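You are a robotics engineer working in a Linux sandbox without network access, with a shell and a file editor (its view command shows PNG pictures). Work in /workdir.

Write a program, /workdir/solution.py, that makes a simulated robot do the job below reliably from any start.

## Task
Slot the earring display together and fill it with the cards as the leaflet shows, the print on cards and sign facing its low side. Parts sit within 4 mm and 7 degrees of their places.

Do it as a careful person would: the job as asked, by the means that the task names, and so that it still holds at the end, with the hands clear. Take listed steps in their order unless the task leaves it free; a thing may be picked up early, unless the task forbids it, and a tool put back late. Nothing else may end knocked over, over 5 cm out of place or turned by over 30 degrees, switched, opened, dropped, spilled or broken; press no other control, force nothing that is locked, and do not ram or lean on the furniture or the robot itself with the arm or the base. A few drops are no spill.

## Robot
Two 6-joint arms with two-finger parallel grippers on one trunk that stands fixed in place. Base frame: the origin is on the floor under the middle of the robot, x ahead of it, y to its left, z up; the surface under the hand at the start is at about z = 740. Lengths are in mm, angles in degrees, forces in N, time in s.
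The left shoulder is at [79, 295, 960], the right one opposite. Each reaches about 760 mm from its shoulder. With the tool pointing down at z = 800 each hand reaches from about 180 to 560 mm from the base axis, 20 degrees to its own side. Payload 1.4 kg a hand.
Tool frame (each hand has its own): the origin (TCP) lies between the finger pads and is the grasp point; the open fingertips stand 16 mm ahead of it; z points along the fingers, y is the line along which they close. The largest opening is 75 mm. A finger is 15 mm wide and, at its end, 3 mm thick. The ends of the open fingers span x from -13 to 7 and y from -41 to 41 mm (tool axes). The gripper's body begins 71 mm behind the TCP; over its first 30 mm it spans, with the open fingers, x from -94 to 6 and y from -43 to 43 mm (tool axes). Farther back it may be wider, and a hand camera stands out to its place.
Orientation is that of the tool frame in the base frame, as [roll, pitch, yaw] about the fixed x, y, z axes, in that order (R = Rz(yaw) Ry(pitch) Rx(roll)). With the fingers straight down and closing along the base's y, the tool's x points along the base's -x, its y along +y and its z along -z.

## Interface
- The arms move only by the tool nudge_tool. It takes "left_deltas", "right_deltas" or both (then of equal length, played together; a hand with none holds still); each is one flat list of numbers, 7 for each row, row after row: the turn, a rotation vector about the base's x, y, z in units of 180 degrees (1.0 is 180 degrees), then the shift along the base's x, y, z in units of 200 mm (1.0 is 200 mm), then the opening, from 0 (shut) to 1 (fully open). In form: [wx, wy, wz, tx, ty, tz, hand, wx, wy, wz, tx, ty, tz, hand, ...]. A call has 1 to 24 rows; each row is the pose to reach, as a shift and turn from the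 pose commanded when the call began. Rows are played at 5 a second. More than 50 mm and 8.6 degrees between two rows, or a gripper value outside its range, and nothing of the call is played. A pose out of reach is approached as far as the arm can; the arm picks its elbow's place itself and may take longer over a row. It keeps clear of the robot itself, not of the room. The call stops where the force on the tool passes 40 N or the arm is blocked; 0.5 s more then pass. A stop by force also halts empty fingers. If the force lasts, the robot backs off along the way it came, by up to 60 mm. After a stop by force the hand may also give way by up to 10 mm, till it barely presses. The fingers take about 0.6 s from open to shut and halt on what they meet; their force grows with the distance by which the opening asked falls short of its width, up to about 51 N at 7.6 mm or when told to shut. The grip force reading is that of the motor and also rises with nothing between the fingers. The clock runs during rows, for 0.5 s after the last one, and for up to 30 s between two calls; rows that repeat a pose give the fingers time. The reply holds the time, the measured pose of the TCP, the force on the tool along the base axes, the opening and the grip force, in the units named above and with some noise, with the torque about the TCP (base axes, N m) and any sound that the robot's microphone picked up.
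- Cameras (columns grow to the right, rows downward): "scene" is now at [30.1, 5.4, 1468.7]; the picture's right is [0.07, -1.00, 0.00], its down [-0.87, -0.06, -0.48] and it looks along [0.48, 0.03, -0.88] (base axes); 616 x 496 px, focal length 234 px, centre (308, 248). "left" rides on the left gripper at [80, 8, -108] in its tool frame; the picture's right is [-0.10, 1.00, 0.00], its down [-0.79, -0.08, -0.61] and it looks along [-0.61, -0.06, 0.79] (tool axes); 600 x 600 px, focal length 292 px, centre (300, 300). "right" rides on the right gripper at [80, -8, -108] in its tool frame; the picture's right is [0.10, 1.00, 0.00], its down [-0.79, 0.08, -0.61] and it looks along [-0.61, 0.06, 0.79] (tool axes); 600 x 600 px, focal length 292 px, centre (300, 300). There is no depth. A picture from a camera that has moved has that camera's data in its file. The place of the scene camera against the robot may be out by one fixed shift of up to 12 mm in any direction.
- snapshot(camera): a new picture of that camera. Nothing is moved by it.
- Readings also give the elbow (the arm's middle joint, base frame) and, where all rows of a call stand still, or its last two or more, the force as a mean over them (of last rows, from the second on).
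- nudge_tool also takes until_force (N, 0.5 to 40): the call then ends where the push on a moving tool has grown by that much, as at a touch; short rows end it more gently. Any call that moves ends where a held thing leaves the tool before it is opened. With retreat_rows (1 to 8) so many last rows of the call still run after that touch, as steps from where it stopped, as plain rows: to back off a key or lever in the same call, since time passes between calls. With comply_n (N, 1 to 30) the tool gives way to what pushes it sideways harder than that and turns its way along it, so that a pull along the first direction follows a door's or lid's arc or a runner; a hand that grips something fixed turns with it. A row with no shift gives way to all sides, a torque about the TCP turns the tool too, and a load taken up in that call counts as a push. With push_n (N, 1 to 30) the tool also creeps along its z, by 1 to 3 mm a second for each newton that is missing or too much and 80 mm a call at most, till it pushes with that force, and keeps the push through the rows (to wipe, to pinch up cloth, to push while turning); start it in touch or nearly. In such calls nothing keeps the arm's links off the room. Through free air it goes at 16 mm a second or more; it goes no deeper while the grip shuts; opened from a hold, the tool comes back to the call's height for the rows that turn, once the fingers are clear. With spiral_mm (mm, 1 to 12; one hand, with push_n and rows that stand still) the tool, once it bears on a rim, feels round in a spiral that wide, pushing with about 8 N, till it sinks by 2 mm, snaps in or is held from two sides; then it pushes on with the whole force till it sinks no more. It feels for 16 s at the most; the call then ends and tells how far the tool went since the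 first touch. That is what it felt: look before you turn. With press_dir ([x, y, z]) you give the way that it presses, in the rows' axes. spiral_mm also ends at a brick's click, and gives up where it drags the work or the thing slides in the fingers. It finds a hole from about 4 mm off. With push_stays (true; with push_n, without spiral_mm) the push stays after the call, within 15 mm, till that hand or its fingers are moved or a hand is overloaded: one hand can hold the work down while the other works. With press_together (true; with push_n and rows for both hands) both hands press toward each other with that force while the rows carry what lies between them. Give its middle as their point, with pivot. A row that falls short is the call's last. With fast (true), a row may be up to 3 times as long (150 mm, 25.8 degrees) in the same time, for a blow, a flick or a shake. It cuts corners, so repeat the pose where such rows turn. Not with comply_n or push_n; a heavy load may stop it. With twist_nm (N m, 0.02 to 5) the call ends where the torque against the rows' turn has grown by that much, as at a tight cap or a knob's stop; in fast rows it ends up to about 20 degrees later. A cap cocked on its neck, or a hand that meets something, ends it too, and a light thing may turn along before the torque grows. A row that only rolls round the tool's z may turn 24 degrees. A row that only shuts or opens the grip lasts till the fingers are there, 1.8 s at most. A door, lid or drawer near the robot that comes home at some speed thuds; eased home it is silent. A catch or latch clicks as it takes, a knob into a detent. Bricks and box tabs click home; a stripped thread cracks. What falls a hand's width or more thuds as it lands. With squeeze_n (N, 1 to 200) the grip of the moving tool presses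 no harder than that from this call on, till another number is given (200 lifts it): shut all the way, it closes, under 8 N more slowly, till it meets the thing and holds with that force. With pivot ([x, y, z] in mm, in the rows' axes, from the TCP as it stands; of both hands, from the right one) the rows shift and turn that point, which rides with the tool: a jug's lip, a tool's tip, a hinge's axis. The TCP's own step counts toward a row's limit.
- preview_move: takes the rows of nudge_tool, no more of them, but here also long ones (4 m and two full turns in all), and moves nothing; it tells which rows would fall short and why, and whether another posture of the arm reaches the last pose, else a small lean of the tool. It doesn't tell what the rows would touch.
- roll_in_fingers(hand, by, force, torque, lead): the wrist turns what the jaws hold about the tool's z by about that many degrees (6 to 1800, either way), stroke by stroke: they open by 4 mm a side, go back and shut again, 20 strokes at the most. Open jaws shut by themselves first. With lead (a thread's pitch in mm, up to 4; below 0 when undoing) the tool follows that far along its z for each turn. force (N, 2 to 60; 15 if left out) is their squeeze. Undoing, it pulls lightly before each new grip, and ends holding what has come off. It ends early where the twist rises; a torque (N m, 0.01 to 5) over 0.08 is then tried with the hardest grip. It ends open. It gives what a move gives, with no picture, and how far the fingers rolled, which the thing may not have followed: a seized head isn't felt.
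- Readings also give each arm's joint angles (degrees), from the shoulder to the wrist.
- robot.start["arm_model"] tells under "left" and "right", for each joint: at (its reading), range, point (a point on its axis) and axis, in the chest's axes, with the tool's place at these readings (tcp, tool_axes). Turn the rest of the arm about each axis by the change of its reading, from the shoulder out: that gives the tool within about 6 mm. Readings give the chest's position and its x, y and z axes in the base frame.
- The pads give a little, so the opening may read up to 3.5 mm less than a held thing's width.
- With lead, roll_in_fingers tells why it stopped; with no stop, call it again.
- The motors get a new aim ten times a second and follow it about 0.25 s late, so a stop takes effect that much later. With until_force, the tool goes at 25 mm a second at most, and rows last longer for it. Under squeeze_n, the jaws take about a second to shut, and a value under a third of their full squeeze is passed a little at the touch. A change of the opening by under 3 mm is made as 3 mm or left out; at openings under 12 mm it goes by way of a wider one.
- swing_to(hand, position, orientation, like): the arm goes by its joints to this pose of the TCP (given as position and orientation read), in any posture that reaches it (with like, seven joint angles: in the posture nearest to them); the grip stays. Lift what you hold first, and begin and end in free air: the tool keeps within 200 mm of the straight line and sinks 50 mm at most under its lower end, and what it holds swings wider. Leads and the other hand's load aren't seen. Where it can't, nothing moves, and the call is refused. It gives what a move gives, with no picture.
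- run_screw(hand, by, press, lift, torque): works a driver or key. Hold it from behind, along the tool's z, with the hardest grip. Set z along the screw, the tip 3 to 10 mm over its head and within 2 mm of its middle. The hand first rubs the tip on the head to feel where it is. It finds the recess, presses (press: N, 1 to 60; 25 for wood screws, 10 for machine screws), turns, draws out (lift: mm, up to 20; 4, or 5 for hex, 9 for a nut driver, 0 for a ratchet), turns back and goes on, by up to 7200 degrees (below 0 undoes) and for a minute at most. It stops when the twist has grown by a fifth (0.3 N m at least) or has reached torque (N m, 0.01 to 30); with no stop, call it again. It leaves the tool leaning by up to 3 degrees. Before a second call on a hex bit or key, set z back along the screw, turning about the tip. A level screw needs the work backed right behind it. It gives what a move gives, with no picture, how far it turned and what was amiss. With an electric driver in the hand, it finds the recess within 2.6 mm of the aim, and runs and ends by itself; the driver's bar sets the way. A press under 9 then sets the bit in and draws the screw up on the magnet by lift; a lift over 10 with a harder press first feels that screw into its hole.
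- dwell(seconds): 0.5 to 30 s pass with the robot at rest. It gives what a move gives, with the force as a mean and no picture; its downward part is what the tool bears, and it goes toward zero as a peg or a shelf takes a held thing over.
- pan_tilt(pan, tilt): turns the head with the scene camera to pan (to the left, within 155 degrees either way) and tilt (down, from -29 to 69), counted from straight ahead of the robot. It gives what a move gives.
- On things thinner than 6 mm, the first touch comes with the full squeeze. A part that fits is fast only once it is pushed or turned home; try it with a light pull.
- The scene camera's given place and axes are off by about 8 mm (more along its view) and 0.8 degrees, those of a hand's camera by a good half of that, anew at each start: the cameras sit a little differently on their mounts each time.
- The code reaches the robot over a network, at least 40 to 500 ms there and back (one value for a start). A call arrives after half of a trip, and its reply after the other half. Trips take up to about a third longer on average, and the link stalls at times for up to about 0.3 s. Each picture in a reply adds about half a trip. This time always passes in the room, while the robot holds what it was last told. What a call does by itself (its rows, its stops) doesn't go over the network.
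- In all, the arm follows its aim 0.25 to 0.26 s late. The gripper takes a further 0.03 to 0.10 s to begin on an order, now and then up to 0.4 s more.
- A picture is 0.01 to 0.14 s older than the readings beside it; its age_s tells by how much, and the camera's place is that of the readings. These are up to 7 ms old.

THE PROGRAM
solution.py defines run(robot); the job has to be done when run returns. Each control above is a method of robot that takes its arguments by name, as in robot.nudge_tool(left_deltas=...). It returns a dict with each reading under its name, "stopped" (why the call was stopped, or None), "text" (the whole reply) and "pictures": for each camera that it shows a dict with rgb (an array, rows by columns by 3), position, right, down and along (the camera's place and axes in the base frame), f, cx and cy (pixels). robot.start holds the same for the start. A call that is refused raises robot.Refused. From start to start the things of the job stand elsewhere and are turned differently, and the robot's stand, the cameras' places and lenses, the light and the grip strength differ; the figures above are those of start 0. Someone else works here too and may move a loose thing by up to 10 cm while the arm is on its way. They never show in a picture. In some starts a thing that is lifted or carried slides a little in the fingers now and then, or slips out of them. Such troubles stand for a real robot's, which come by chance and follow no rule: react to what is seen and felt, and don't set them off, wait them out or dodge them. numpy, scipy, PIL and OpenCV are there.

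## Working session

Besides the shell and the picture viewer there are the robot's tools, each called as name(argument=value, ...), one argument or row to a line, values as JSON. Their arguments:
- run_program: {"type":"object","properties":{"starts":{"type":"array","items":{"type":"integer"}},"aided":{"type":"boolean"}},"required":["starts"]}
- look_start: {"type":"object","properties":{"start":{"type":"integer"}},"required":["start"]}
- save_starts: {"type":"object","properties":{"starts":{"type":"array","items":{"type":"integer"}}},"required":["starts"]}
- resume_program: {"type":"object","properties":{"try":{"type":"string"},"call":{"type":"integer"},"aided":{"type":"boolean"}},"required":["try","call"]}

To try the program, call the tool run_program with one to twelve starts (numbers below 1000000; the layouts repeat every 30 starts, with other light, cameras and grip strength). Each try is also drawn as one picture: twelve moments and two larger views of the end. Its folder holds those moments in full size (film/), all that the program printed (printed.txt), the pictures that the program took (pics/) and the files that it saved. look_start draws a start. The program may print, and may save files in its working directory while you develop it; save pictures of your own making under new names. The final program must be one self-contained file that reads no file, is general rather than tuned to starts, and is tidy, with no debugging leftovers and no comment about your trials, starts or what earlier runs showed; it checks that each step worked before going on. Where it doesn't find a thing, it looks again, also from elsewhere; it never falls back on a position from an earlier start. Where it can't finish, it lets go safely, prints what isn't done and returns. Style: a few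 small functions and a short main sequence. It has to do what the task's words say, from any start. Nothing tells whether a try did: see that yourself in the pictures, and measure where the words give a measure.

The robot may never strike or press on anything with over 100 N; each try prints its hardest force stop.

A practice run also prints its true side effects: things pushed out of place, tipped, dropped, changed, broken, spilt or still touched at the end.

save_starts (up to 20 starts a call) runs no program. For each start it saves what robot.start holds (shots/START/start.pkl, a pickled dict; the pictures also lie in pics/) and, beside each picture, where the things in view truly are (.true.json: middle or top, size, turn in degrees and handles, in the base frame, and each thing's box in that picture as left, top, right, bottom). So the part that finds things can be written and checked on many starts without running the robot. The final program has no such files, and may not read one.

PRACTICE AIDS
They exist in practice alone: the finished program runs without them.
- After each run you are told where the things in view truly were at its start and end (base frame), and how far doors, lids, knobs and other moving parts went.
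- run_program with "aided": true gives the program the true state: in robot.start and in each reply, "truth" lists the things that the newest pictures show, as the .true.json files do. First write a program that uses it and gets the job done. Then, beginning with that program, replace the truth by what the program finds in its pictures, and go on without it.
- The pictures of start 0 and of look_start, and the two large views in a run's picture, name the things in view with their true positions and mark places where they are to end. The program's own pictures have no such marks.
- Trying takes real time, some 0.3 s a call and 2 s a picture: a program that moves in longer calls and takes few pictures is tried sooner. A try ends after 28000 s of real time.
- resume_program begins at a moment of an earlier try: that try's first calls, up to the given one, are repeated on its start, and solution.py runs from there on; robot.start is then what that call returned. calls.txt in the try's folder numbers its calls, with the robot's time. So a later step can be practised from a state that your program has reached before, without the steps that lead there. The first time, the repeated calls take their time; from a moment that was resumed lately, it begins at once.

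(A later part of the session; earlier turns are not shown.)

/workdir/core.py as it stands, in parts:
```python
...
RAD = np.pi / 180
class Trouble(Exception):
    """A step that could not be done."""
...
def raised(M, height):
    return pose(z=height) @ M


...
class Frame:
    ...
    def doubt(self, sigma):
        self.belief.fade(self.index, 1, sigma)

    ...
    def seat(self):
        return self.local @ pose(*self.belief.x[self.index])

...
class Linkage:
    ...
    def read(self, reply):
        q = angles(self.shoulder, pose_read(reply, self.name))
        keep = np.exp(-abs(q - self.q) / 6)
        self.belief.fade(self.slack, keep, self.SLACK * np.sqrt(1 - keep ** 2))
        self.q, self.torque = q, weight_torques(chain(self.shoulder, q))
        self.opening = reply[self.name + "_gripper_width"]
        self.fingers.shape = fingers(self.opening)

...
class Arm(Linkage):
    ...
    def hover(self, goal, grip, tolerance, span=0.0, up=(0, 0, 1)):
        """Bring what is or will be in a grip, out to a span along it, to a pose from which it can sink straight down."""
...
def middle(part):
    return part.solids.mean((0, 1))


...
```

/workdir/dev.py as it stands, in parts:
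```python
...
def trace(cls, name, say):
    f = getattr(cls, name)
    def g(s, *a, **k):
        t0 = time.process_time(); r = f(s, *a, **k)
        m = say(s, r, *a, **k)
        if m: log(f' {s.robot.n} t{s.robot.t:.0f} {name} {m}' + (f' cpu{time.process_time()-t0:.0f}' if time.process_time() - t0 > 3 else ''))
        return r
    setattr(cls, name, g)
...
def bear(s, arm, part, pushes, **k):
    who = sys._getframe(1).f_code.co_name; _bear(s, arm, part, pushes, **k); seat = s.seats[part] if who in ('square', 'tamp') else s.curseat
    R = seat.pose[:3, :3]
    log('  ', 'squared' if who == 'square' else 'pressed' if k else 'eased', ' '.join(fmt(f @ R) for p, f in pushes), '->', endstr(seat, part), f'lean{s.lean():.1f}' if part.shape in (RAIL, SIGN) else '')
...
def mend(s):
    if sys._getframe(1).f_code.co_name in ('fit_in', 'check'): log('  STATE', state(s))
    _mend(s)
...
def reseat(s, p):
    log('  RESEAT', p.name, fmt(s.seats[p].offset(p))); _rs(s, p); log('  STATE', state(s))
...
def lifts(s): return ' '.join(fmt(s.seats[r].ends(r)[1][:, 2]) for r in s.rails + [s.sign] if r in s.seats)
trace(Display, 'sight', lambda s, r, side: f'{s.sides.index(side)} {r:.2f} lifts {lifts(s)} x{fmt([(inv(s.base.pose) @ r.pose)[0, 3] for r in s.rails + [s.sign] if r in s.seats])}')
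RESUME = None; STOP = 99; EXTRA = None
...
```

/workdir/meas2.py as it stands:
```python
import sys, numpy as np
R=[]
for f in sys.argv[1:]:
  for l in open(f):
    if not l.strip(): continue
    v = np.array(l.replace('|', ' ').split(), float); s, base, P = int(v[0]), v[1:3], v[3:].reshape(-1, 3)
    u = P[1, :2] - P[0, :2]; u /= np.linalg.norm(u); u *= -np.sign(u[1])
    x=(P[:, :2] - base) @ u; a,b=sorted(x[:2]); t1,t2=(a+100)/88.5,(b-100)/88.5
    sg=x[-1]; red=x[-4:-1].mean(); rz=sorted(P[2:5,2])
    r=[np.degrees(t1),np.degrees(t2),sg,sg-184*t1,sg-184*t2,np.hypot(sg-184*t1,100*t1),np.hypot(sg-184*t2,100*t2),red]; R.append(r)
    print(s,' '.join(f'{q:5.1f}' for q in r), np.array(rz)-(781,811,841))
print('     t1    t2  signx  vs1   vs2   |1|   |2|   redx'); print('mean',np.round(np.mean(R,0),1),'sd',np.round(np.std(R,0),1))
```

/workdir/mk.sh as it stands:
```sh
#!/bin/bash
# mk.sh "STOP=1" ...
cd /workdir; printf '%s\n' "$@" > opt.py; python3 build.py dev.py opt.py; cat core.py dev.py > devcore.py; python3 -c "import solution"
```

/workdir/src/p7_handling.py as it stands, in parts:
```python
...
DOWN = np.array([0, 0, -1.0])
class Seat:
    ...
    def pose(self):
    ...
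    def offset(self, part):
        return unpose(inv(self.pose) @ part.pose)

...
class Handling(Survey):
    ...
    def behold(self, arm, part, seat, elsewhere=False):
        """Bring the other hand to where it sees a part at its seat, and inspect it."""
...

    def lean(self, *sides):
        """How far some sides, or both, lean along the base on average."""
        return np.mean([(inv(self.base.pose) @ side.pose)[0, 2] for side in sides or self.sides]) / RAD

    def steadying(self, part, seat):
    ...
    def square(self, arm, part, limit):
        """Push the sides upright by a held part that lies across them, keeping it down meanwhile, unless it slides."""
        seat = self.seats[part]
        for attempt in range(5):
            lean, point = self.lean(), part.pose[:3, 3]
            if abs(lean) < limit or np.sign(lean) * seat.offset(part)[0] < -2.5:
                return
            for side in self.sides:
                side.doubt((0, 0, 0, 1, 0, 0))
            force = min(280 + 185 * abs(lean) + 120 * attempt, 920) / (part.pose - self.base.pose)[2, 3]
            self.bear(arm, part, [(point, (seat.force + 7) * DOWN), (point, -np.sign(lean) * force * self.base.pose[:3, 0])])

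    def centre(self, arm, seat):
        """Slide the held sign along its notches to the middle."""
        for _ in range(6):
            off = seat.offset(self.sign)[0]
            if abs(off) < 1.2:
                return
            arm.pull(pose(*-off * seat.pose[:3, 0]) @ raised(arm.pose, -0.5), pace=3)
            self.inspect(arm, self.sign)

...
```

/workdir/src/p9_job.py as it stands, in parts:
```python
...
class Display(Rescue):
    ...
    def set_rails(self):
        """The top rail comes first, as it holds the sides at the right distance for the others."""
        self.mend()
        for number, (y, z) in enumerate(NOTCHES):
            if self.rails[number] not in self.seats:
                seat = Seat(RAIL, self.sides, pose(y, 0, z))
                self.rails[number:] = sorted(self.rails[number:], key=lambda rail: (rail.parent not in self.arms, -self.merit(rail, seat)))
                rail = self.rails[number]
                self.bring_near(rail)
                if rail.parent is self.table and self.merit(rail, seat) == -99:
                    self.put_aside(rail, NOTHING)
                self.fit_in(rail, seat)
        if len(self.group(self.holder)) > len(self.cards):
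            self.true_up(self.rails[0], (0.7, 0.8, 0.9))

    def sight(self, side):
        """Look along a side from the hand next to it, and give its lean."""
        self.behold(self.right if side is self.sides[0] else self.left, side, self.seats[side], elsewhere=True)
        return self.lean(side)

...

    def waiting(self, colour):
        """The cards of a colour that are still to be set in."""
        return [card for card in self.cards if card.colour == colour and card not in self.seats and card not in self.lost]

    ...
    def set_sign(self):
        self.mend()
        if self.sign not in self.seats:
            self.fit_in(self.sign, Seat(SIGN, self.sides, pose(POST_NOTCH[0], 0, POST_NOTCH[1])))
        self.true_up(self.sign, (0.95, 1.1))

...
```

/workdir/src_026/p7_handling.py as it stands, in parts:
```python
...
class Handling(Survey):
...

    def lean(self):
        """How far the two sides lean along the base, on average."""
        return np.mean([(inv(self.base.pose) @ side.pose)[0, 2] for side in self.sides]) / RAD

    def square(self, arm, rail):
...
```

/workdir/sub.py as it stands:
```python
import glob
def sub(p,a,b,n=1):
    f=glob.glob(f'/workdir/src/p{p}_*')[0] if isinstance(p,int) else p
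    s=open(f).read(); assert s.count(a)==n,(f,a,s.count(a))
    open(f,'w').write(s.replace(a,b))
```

```bash
cd /workdir && cp -r src src_051 && python3 - <<'E'
from sub import sub
s=open('src/p7_handling.py').read()
a=s.index('        seat = self.seats[part]\n        for attempt in range(5):'); b=s.index('    def centre(')
s=s[:a]+'''        seat, torque, before = self.seats[part], 330, self.lean()
        for _ in range(6):
            lean, point = self.lean(), part.pose[:3, 3]
            if abs(lean) < limit or np.sign(lean) * seat.offset(part)[0] < -2.5:
                return
            for side in self.sides:
                side.doubt((0, 0, 0, 1, 0, 0))
            torque, before = np.clip(torque + 120 * (abs(lean) - abs(lean - before)), 300, 920), lean
            sideways = -np.sign(lean) * torque / (part.pose - self.base.pose)[2, 3] * self.base.pose[:3, 0]
            self.bear(arm, part, [(point, (seat.force + 7) * DOWN), (point, sideways)])

'''+s[b:]
open('src/p7_handling.py','w').write(s)
sub(7,'''    def lean(self, *sides):
        """How far some sides, or both, lean along the base on average."""
        return np.mean([(inv(self.base.pose) @ side.pose)[0, 2] for side in sides or self.sides]) / RAD
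''','''    def lean(self):
        """How far the two sides lean along the base, on average."""
        return np.mean([(inv(self.base.pose) @ side.pose)[0, 2] for side in self.sides]) / RAD
''')
s=open('src/p9_job.py').read()
a=s.index('    def sight(self'); b=s.index('    def waiting(self')
s=s[:a]+'''    def sway(self):
        """Look at each side from the hand next to it, and give how far their lean has taken the top rail off the middle."""
        offs = []
        for arm, side in zip((self.right, self.left), self.sides):
            self.behold(arm, side, self.seats[side], elsewhere=True)
            offs.append((inv(self.base.pose) @ self.rails[0].pose)[0, 3])
        return abs(np.mean(offs))

    def true_up(self, part, limits):
        """Right the sides by a part that lies across them, as long as they sway more than the next of some limits."""
        for limit in limits:
            if self.sway() < limit:
                return
            self.reseat(part)
            self.mend()

'''+s[b:]
s=s.replace('self.true_up(self.rails[0], (0.7, 0.8, 0.9))','self.true_up(self.rails[0], (1.1, 1.3, 1.5, 1.8))').replace('self.true_up(self.sign, (0.95, 1.1))','self.true_up(self.sign, (2.0, 2.3))')
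open('src/p9_job.py','w').write(s)
s=open('dev.py').read()
s=s.replace("trace(Display, 'sight', lambda s, r, side: f'{s.sides.index(side)} {r:.2f} lifts","trace(Display, 'sway', lambda s, r: f'{r:.2f} lean{s.lean():.1f} lifts")
open('dev.py','w').write(s)
E
grep -n -B14 -A12 "fell short" runs/051_start157/log.txt | grep -vE " look " | cut -c1-190 | head -70; echo; sed -n 244,256p runs/050_start157/log.txt | cut -c1-200; sed -n 257,292p runs/050_start157/log.txt | grep -v " look " | cut -c1-200; sed -n 420,428p runs/050_start157/calls.txt | cut -c1-260
```

```text
225-   DOWN rail [-3.3 1.2 6.9] [-3.1 1.2 7.1] r-0.1
228-   eased [0.0 0.0 -2.5] [1.5 -0.8 0.0] [-0.0 -0.7 0.0] -> [-2.5 1.2 4.3] [-2.3 0.9 4.8] r-1.3 lean-0.6
231-   eased [0.0 0.0 -2.5] [2.7 0.0 -0.0] [0.0 0.0 0.0] -> [-2.4 0.7 4.3] [-2.3 0.8 4.8] r-2.1 lean-0.6
234-   eased [0.0 0.0 -2.5] [3.9 0.0 -0.0] [0.0 0.0 0.0] -> [-2.4 0.3 4.4] [-2.2 0.6 4.8] r-2.8 lean-0.6
237-   eased [0.0 0.0 -2.5] [3.9 -0.0 0.0] [0.0 0.0 0.0] -> [-2.3 -0.1 4.4] [-2.2 0.4 4.7] r-3.5 lean-0.6
238:  TROUBLE the left arm fell short
239-  RECOVER 434 None
240:  TROUBLE the left arm fell short
241- 442 t767 go left n3 q[55, -8, 98, 72, 0, 0] err[-0.1 -0.1 -2.3 2.7 0.1 -0.0] bias[-0.0 -0.2 0.4 -0.1 -0.0 -0.0]
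242- 444 t773 go right n1 q[-55, -8, 98, 72, 0, 0]
244-STEP 3 set_rails call 446 t 774.3 real 972 cpu 78
245- 446 t774 plan rail left [-45.3 0.5 30.6] tilt-1 flip0 lean-2
246- 449 t788 go left n3 q[-51, 66, 36, 80, -1, 40] err[0.0 -0.2 -1.0 1.7 -0.5 0.3] bias[0.0 0.2 0.4 -0.5 0.1 -0.1]
249- 456 t800 go right n1 q[-14, -13, 155, -11, 56, -12]
252- 461 t806 hover left n1 [-0.1 -0.8 -0.0 -0.1 0.2 0.1]

 404 t694 look left base88 stand63 holder81 rail74 rail72 rail*78 side68 side53 sign90
 404 t694 look right base83 holder69 rail84 rail78 side50 rail*72
   pressed [2.5 0.0 -2.0] [0.0 0.0 -7.0] -> [-0.2 -0.1 -0.1] [1.2 0.4 -0.5] r0.0 lean-0.2
 411 t701 look left base89 stand63 holder82 rail74 rail76 rail77 side68 side58 sign89
 411 t701 look right base80 holder78 rail81 rail79 side63 rail76
  STATE LEAN-0.4 side h-0.6 x0.1 r0.7; side h-0.0 x0.1 r-1.5; rail h1.6 x0.3 r-0.3; rail h0.1 x0.5 r0.4;
 411 t701 raking ease0.7 [689.2 230.0 71.6] None
 411 t701 plan rail left [-50.0 5.9 23.6] tilt0 flip0 lean-27
 414 t713 go left n2 q[-6, 69, 49, 38, -6, -79]
 416 t714 look left holder78 rail74
 419 t717 look left holder70 rail76
 421 t721 hover left n2 [0.9 -0.7 0.8 -0.1 -0.1 0.1]
 423 t724 close_on rail True w19.0 off[-0.6 -5.2 1.3 -27.0 -0.1 0.0]
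   STOPPED 424 stopped in row 2 (left hand): the force on the tool passed its limit at 40 N (the readings are from after the stop); the commanded pose is now the measured one t: 724.7
left_position: [673.5, 179.4, 769.8]
left_orientation: [-150.4, 2.4, -111.1]
left_force: [-1.7, -0.4, 1.9]
left_ft_torque: [0.0, -0.04, -0.01]
left_gripper_width: 17.0
left_grip_force: 59.5
left_joint angles: [5.8, 72.5, 0.0, 44.7, 33.5, 84.5, 75.5]
left_elbow: [329.9, 273.0, 1038.9]
right_
  TROUBLE the left arm was stopped: stopped in row 2 (left hand): the force on the tool passed its limit at 40 N (the readings are from after the stop); the com
  RECOVER 424 None
   TEXT 427 ['stops so far: 1, the hardest at 40 N']
 432 t743 go left n2 q[55, -8, 98, 72, 0, 0]
 434 t753 go right n2 q[-55, -8, 98, 72, 0, 0]
STEP 3 set_rails call 436 t 754.3 real 962 cpu 103
 436 t754 plan rail left [-47.5 -0.0 26.4] tilt-1 flip0 lean-0
 439 t768 go left n3 q[-52, 64, 43, 75, -1, 39]
 446 t780 go right n1 q[-7, -14, 149, 5, 51, -48]
 451 t786 hover left n1 [-1.2 -0.4 -2.7 -0.2 0.4 0.0]
 456 t790 hover left n1 [-0.7 -0.5 -0.2 -0.1 0.1 0.0]
   DOWN rail [-0.1 0.4 6.5] [0.3 0.4 6.7] r0.0
   pressed [0.0 0.0 -7.0] -> [-0.3 -0.1 0.2] [0.1 -0.0 0.3] r0.1 lean1.7
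420 719.3 s nudge_tool
421 721.3 s nudge_tool
422 722.5 s nudge_tool
423 723.9 s nudge_tool
424 724.7 s nudge_tool
425 726.3 s dwell
426 727.1 s swing_to
427 728.9 s nudge_tool
428 730.5 s dwell
```

```bash
cd /workdir && sed -n 200,275p runs/051_start157/log.txt | grep -vE " look " | cut -c1-190; grep -c "fell short\|cannot go that far" runs/0[45]*/log.txt | grep -v ":0"
```

```text
  STATE LEAN-0.2 side h-0.3 x0.2 r0.4; side h0.1 x0.3 r-0.8; rail h0.0 x-0.0 r-0.5; rail h0.1 x0.7 r-0.0;
 349 t599 raking ease0.9 [690.1 231.9 71.9] None
 349 t599 plan rail left [-50.0 5.9 23.6] tilt0 flip0 lean-27
 352 t609 go left n1 q[-5, 68, 49, 37, -6, -79]
 358 t614 hover left n1 [0.9 0.0 1.4 0.0 0.1 0.1]
 360 t617 close_on rail True w17.0 off[-0.8 -5.5 0.6 -27.0 0.0 -0.0]
 363 t629 go right n2 q[-55, -8, 98, 72, 0, 0]
 366 t642 go left n4 q[-51, 61, 47, 73, -1, 39]
 370 t644 plan rail left [-45.7 0.5 31.5] tilt-0 flip0 lean-1
 371 t646 go left n1 q[-51, 64, 41, 77, -2, 39]
 378 t657 go right n1 q[-9, 12, 124, 17, 57, -38]
 390 t682 hover left n8 [-3.5 -4.6 -10.9 -1.2 0.6 -0.1]
 402 t705 hover left n8 [-0.4 -0.6 2.7 -0.1 0.3 -0.2]
   DOWN rail [-3.3 1.2 6.9] [-3.1 1.2 7.1] r-0.1
   eased [0.0 0.0 -2.5] [1.5 -0.8 0.0] [-0.0 -0.7 0.0] -> [-2.5 1.2 4.3] [-2.3 0.9 4.8] r-1.3 lean-0.6
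   eased [0.0 0.0 -2.5] [2.7 0.0 -0.0] [0.0 0.0 0.0] -> [-2.4 0.7 4.3] [-2.3 0.8 4.8] r-2.1 lean-0.6
   eased [0.0 0.0 -2.5] [3.9 0.0 -0.0] [0.0 0.0 0.0] -> [-2.4 0.3 4.4] [-2.2 0.6 4.8] r-2.8 lean-0.6
   eased [0.0 0.0 -2.5] [3.9 -0.0 0.0] [0.0 0.0 0.0] -> [-2.3 -0.1 4.4] [-2.2 0.4 4.7] r-3.5 lean-0.6
  TROUBLE the left arm fell short
  RECOVER 434 None
  TROUBLE the left arm fell short
 442 t767 go left n3 q[55, -8, 98, 72, 0, 0] err[-0.1 -0.1 -2.3 2.7 0.1 -0.0] bias[-0.0 -0.2 0.4 -0.1 -0.0 -0.0]
 444 t773 go right n1 q[-55, -8, 98, 72, 0, 0]
STEP 3 set_rails call 446 t 774.3 real 972 cpu 78
 446 t774 plan rail left [-45.3 0.5 30.6] tilt-1 flip0 lean-2
 449 t788 go left n3 q[-51, 66, 36, 80, -1, 40] err[0.0 -0.2 -1.0 1.7 -0.5 0.3] bias[0.0 0.2 0.4 -0.5 0.1 -0.1]
 456 t800 go right n1 q[-14, -13, 155, -11, 56, -12]
 461 t806 hover left n1 [-0.1 -0.8 -0.0 -0.1 0.2 0.1]
 471 t821 hover left n6 [-0.5 -0.3 -2.7 -0.1 0.2 0.1]
   DOWN rail [-0.2 -0.2 8.2] [-0.0 -0.2 8.2] r-0.0
   pressed [0.0 0.0 -7.0] -> [-0.4 -0.1 0.0] [0.2 -0.2 0.3] r0.1 lean-0.0
  STATE LEAN-0.1 side h-0.1 x-0.1 r0.4; side h-0.3 x0.1 r-0.5; rail h-0.1 x0.1 r0.1; rail h-0.0 x-0.1 r0.0; rail h0.2 x-0.0 r0.0;
 491 t846 go left n2 q[-30, 12, 107, 37, -35, 47]
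 495 t848 sight 0 0.42 lifts [-0.4 -0.0] [-0.4 0.1] [-0.0 0.0] x[-0.0 -0.1 -0.1]
 497 t855 go right n2 q[17, 15, 108, 44, 17, -61]
 501 t858 sight 1 -0.42 lifts [-0.4 -0.7] [-0.2 -0.6] [0.0 -0.3] x[0.1 -0.2 -0.0]
STEP 4 set_cards call 501 t 857.6 real 1067 cpu 83
 503 t864 go left n1 q[-14, 47, 73, 61, 0, 78]
runs/041_start102/log.txt:2
runs/041_start104/log.txt:6
runs/041_start98/log.txt:1
runs/048_start147/log.txt:1
runs/050_start161/log.txt:1
runs/051_start157/log.txt:2
```

```bash
cd /workdir && grep -H "hover .* n8" runs/04[0-9]*/log.txt runs/05*/log.txt | sed 's/runs.//; s/.log.txt//' | cut -c1-120 | head -50; grep -h "hover " runs/04[0-9]*/log.txt runs/05*/log.txt | wc -l; grep -n "rebase\|recount" src/*.py | cut -c1-140; grep -n "def go" -A22 src/p5*.py | cut -c1-170;  grep -n -B12 "fell short\|cannot go" runs/050_start161/log.txt | grep -v " look " | cut -c1-170
```

```text
041_start102: 690 t1210 hover left n8 [-0.8 0.1 -0.3 0.0 -0.1 0.1]
041_start102: 1143 t1948 hover right n8 [33.7 -30.6 -22.4 -6.3 -6.9 -0.5]
041_start102: 1155 t1982 hover right n8 [49.5 -45.1 -21.1 -8.9 -9.3 -0.1]
041_start106: 245 t608 hover right n8 [1.9 -2.6 1.5 -0.7 -0.2 1.0]
041_start106: 276 t677 hover right n8 [0.2 -0.5 -1.0 -0.2 -0.1 0.7]
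041_start98: 578 t944 hover right n8 [1.8 -1.1 0.1 -0.4 -0.6 -0.2]
041_start98: 627 t1008 hover right n8 [1.6 -1.8 0.4 -0.5 -0.6 0.1]
041_start98: 676 t1072 hover right n8 [1.4 -1.4 0.5 -0.5 -0.4 -0.1]
041_start98: 1318 t1944 hover left n8 [-11.7 -12.5 -2.5 -2.1 1.8 0.1]
042_start129: 797 t1384 hover left n8 [0.5 0.9 1.7 0.2 -0.1 0.2]
048_start145: 858 t1502 hover right n8 [-0.6 1.8 1.5 0.3 0.0 -0.1]
050_start160: 420 t811 hover left n8 [0.3 0.0 -0.8 -0.1 0.3 -0.1]
051_start157: 390 t682 hover left n8 [-3.5 -4.6 -10.9 -1.2 0.6 -0.1]
051_start157: 402 t705 hover left n8 [-0.4 -0.6 2.7 -0.1 0.3 -0.2]
2936
src/p4_arm.py:84:    def recount(self):
src/p4_arm.py:89:    def rebase(self):
src/p5_bench.py:189:            arm.recount()
src/p8_rescue.py:310:        arm.rebase()
187:    def go(self, arm, way):
188-        if way:
189-            arm.recount()
190-            arm.follow([q for q in way for _ in range(2)][:-1])
191-
192-    def travel(self, arm, goal, then=(), stay=False):
193-        """Go to a goal; unless it is to stay, the other arm makes way if it is too near there or at the joint angles that follow."""
194-        other = self.other(arm)
195-        crowded = not stay and any(gap(arm.body(q, arm.hand), other.solids, 70) < 25 + FREE for q in [goal, *then])
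196-        way = None if crowded else self.route(arm, goal)
197-        if way is None and not stay and norm(other.true_q - other.rest) > 10:
198-            self.go(other, self.route(other, other.rest))
199-            way = self.route(arm, goal)
200-        if way is None:
201-            raise Trouble(f"no free way for the {arm.name} arm")
202-        self.go(arm, way)
203-
204-    def park(self):
205-        for arm in self.arms:
206-            if norm(arm.true_q - arm.rest) > 10:
207-                self.travel(arm, arm.rest)
208-
209-    def way_out(self, arm, clear, tool, hand, rise=0.0):
146- 241 t526 go left n3 q[-45, -15, 135, 25, 4, -29]
149- 246 t531 hover right n1 [0.3 0.6 1.2 -0.0 -0.0 0.2]
152- 253 t542 hover right n3 [-0.2 -0.2 0.0 -0.0 -0.1 0.0]
155-   DOWN side [0.2 0.2 8.4] [0.2 -0.1 8.7] r0.2
156-   TEXT 259 ["right hand out of reach, approached as far as the arm can: row 4 (row 4: the arm would meet the robot's body; short by 8.0 mm and 2.0 degrees)"]
157:  TROUBLE the right arm cannot go that far
```

```bash
cd /workdir && grep -n "hover(" src/*.py | cut -c1-150; python3 - <<'E'
from sub import sub
sub(7,'''            arm.hover(raised(seat.pose, seat.depth + 6), inv(part.seat), 3)
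''','''            if not arm.hover(raised(seat.pose, seat.depth + 6), inv(part.seat), 3):
                raise Trouble(f"the {part.name} cannot be brought over its place")
''')
E
./mk.sh STOP=99 SAVE=False && sed -n 296,333p src/p8_rescue.py; rm -rf runs/*/pics
```

```text
src/p4_arm.py:108:    def hover(self, goal, grip, tolerance, span=0.0, up=(0, 0, 1)):
src/p7_handling.py:204:        arm.hover(pose(*over) @ place, grip, (1.5, 1.0, 2.5, 1, 1, 1), up=over)
src/p7_handling.py:376:            arm.hover(raised(seat.pose, seat.depth + 6), inv(part.seat), 3)
src/p7_handling.py:379:            arm.hover(raised(aim, seat.depth + 4.5), inv(part.seat), (0.7, 0.6, 3, 1.0, 0.6, 1.5), seat.span)
src/p7_handling.py:444:        arm.hover(raised(tool, 5), np.eye(4), 1.5)
src/p9_job.py:193:                arm.hover(raised(goal, 5), inv(rail.seat), (4, 4, 2.5, 1.5, 0.8, 3))
                part.handle = HANDLES[RAIL]
                return part.put(self.table, self.lying(part.pose), ROUGH)
            self.take_up(part)
        if part in self.goals:
            self.regrip(part)

    def astray(self):
        """The parts that have fallen or are in a hand, but for those given up."""
        parts = self.sides + self.rails + self.cards + [self.sign]
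        return [part for part in parts if part.parent in (self.floor, *self.arms) and part not in self.lost]

    def get_clear(self, arm):
        """Find out what a hand still holds, let go of what is not loose, and rise to free air."""
        part, arm.claim, arm.held = arm.held, NOTHING, None
        arm.rebase()
        if part is self.base or part in self.seats:
            self.release(arm, part, self.seats[part].parent if part in self.seats else self.table)
        elif part and arm.opening < arm.empty:
            self.drop(part)
            arm.grip(part.handle.opening)
        else:
            arm.held = part
        if self.clearance(arm, alone=True)(arm.true_q, arm.hand) < FREE:
            with contextlib.suppress(Stopped):
                arm.follow([arm.joints(raised(arm.pose, rise)) for rise in (5, 15, 30)], pace=12)

    def recover(self):
        """After a mishap: get the hands clear, find all that may have moved, and retrieve what has fallen."""
        for arm in self.arms:
            self.get_clear(arm)
        view = self.overview(0)
        shares = self.look(view)
        for thing in [self.base, self.stand, self.holder] + self.rails:
            if thing.parent is self.table and (shares.get(thing) or 0) < 0.4 and not self.locate(view, thing):
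                self.search(thing)
                view = self.overview(0)
        for part in self.astray():
            self.retrieve(part)
```

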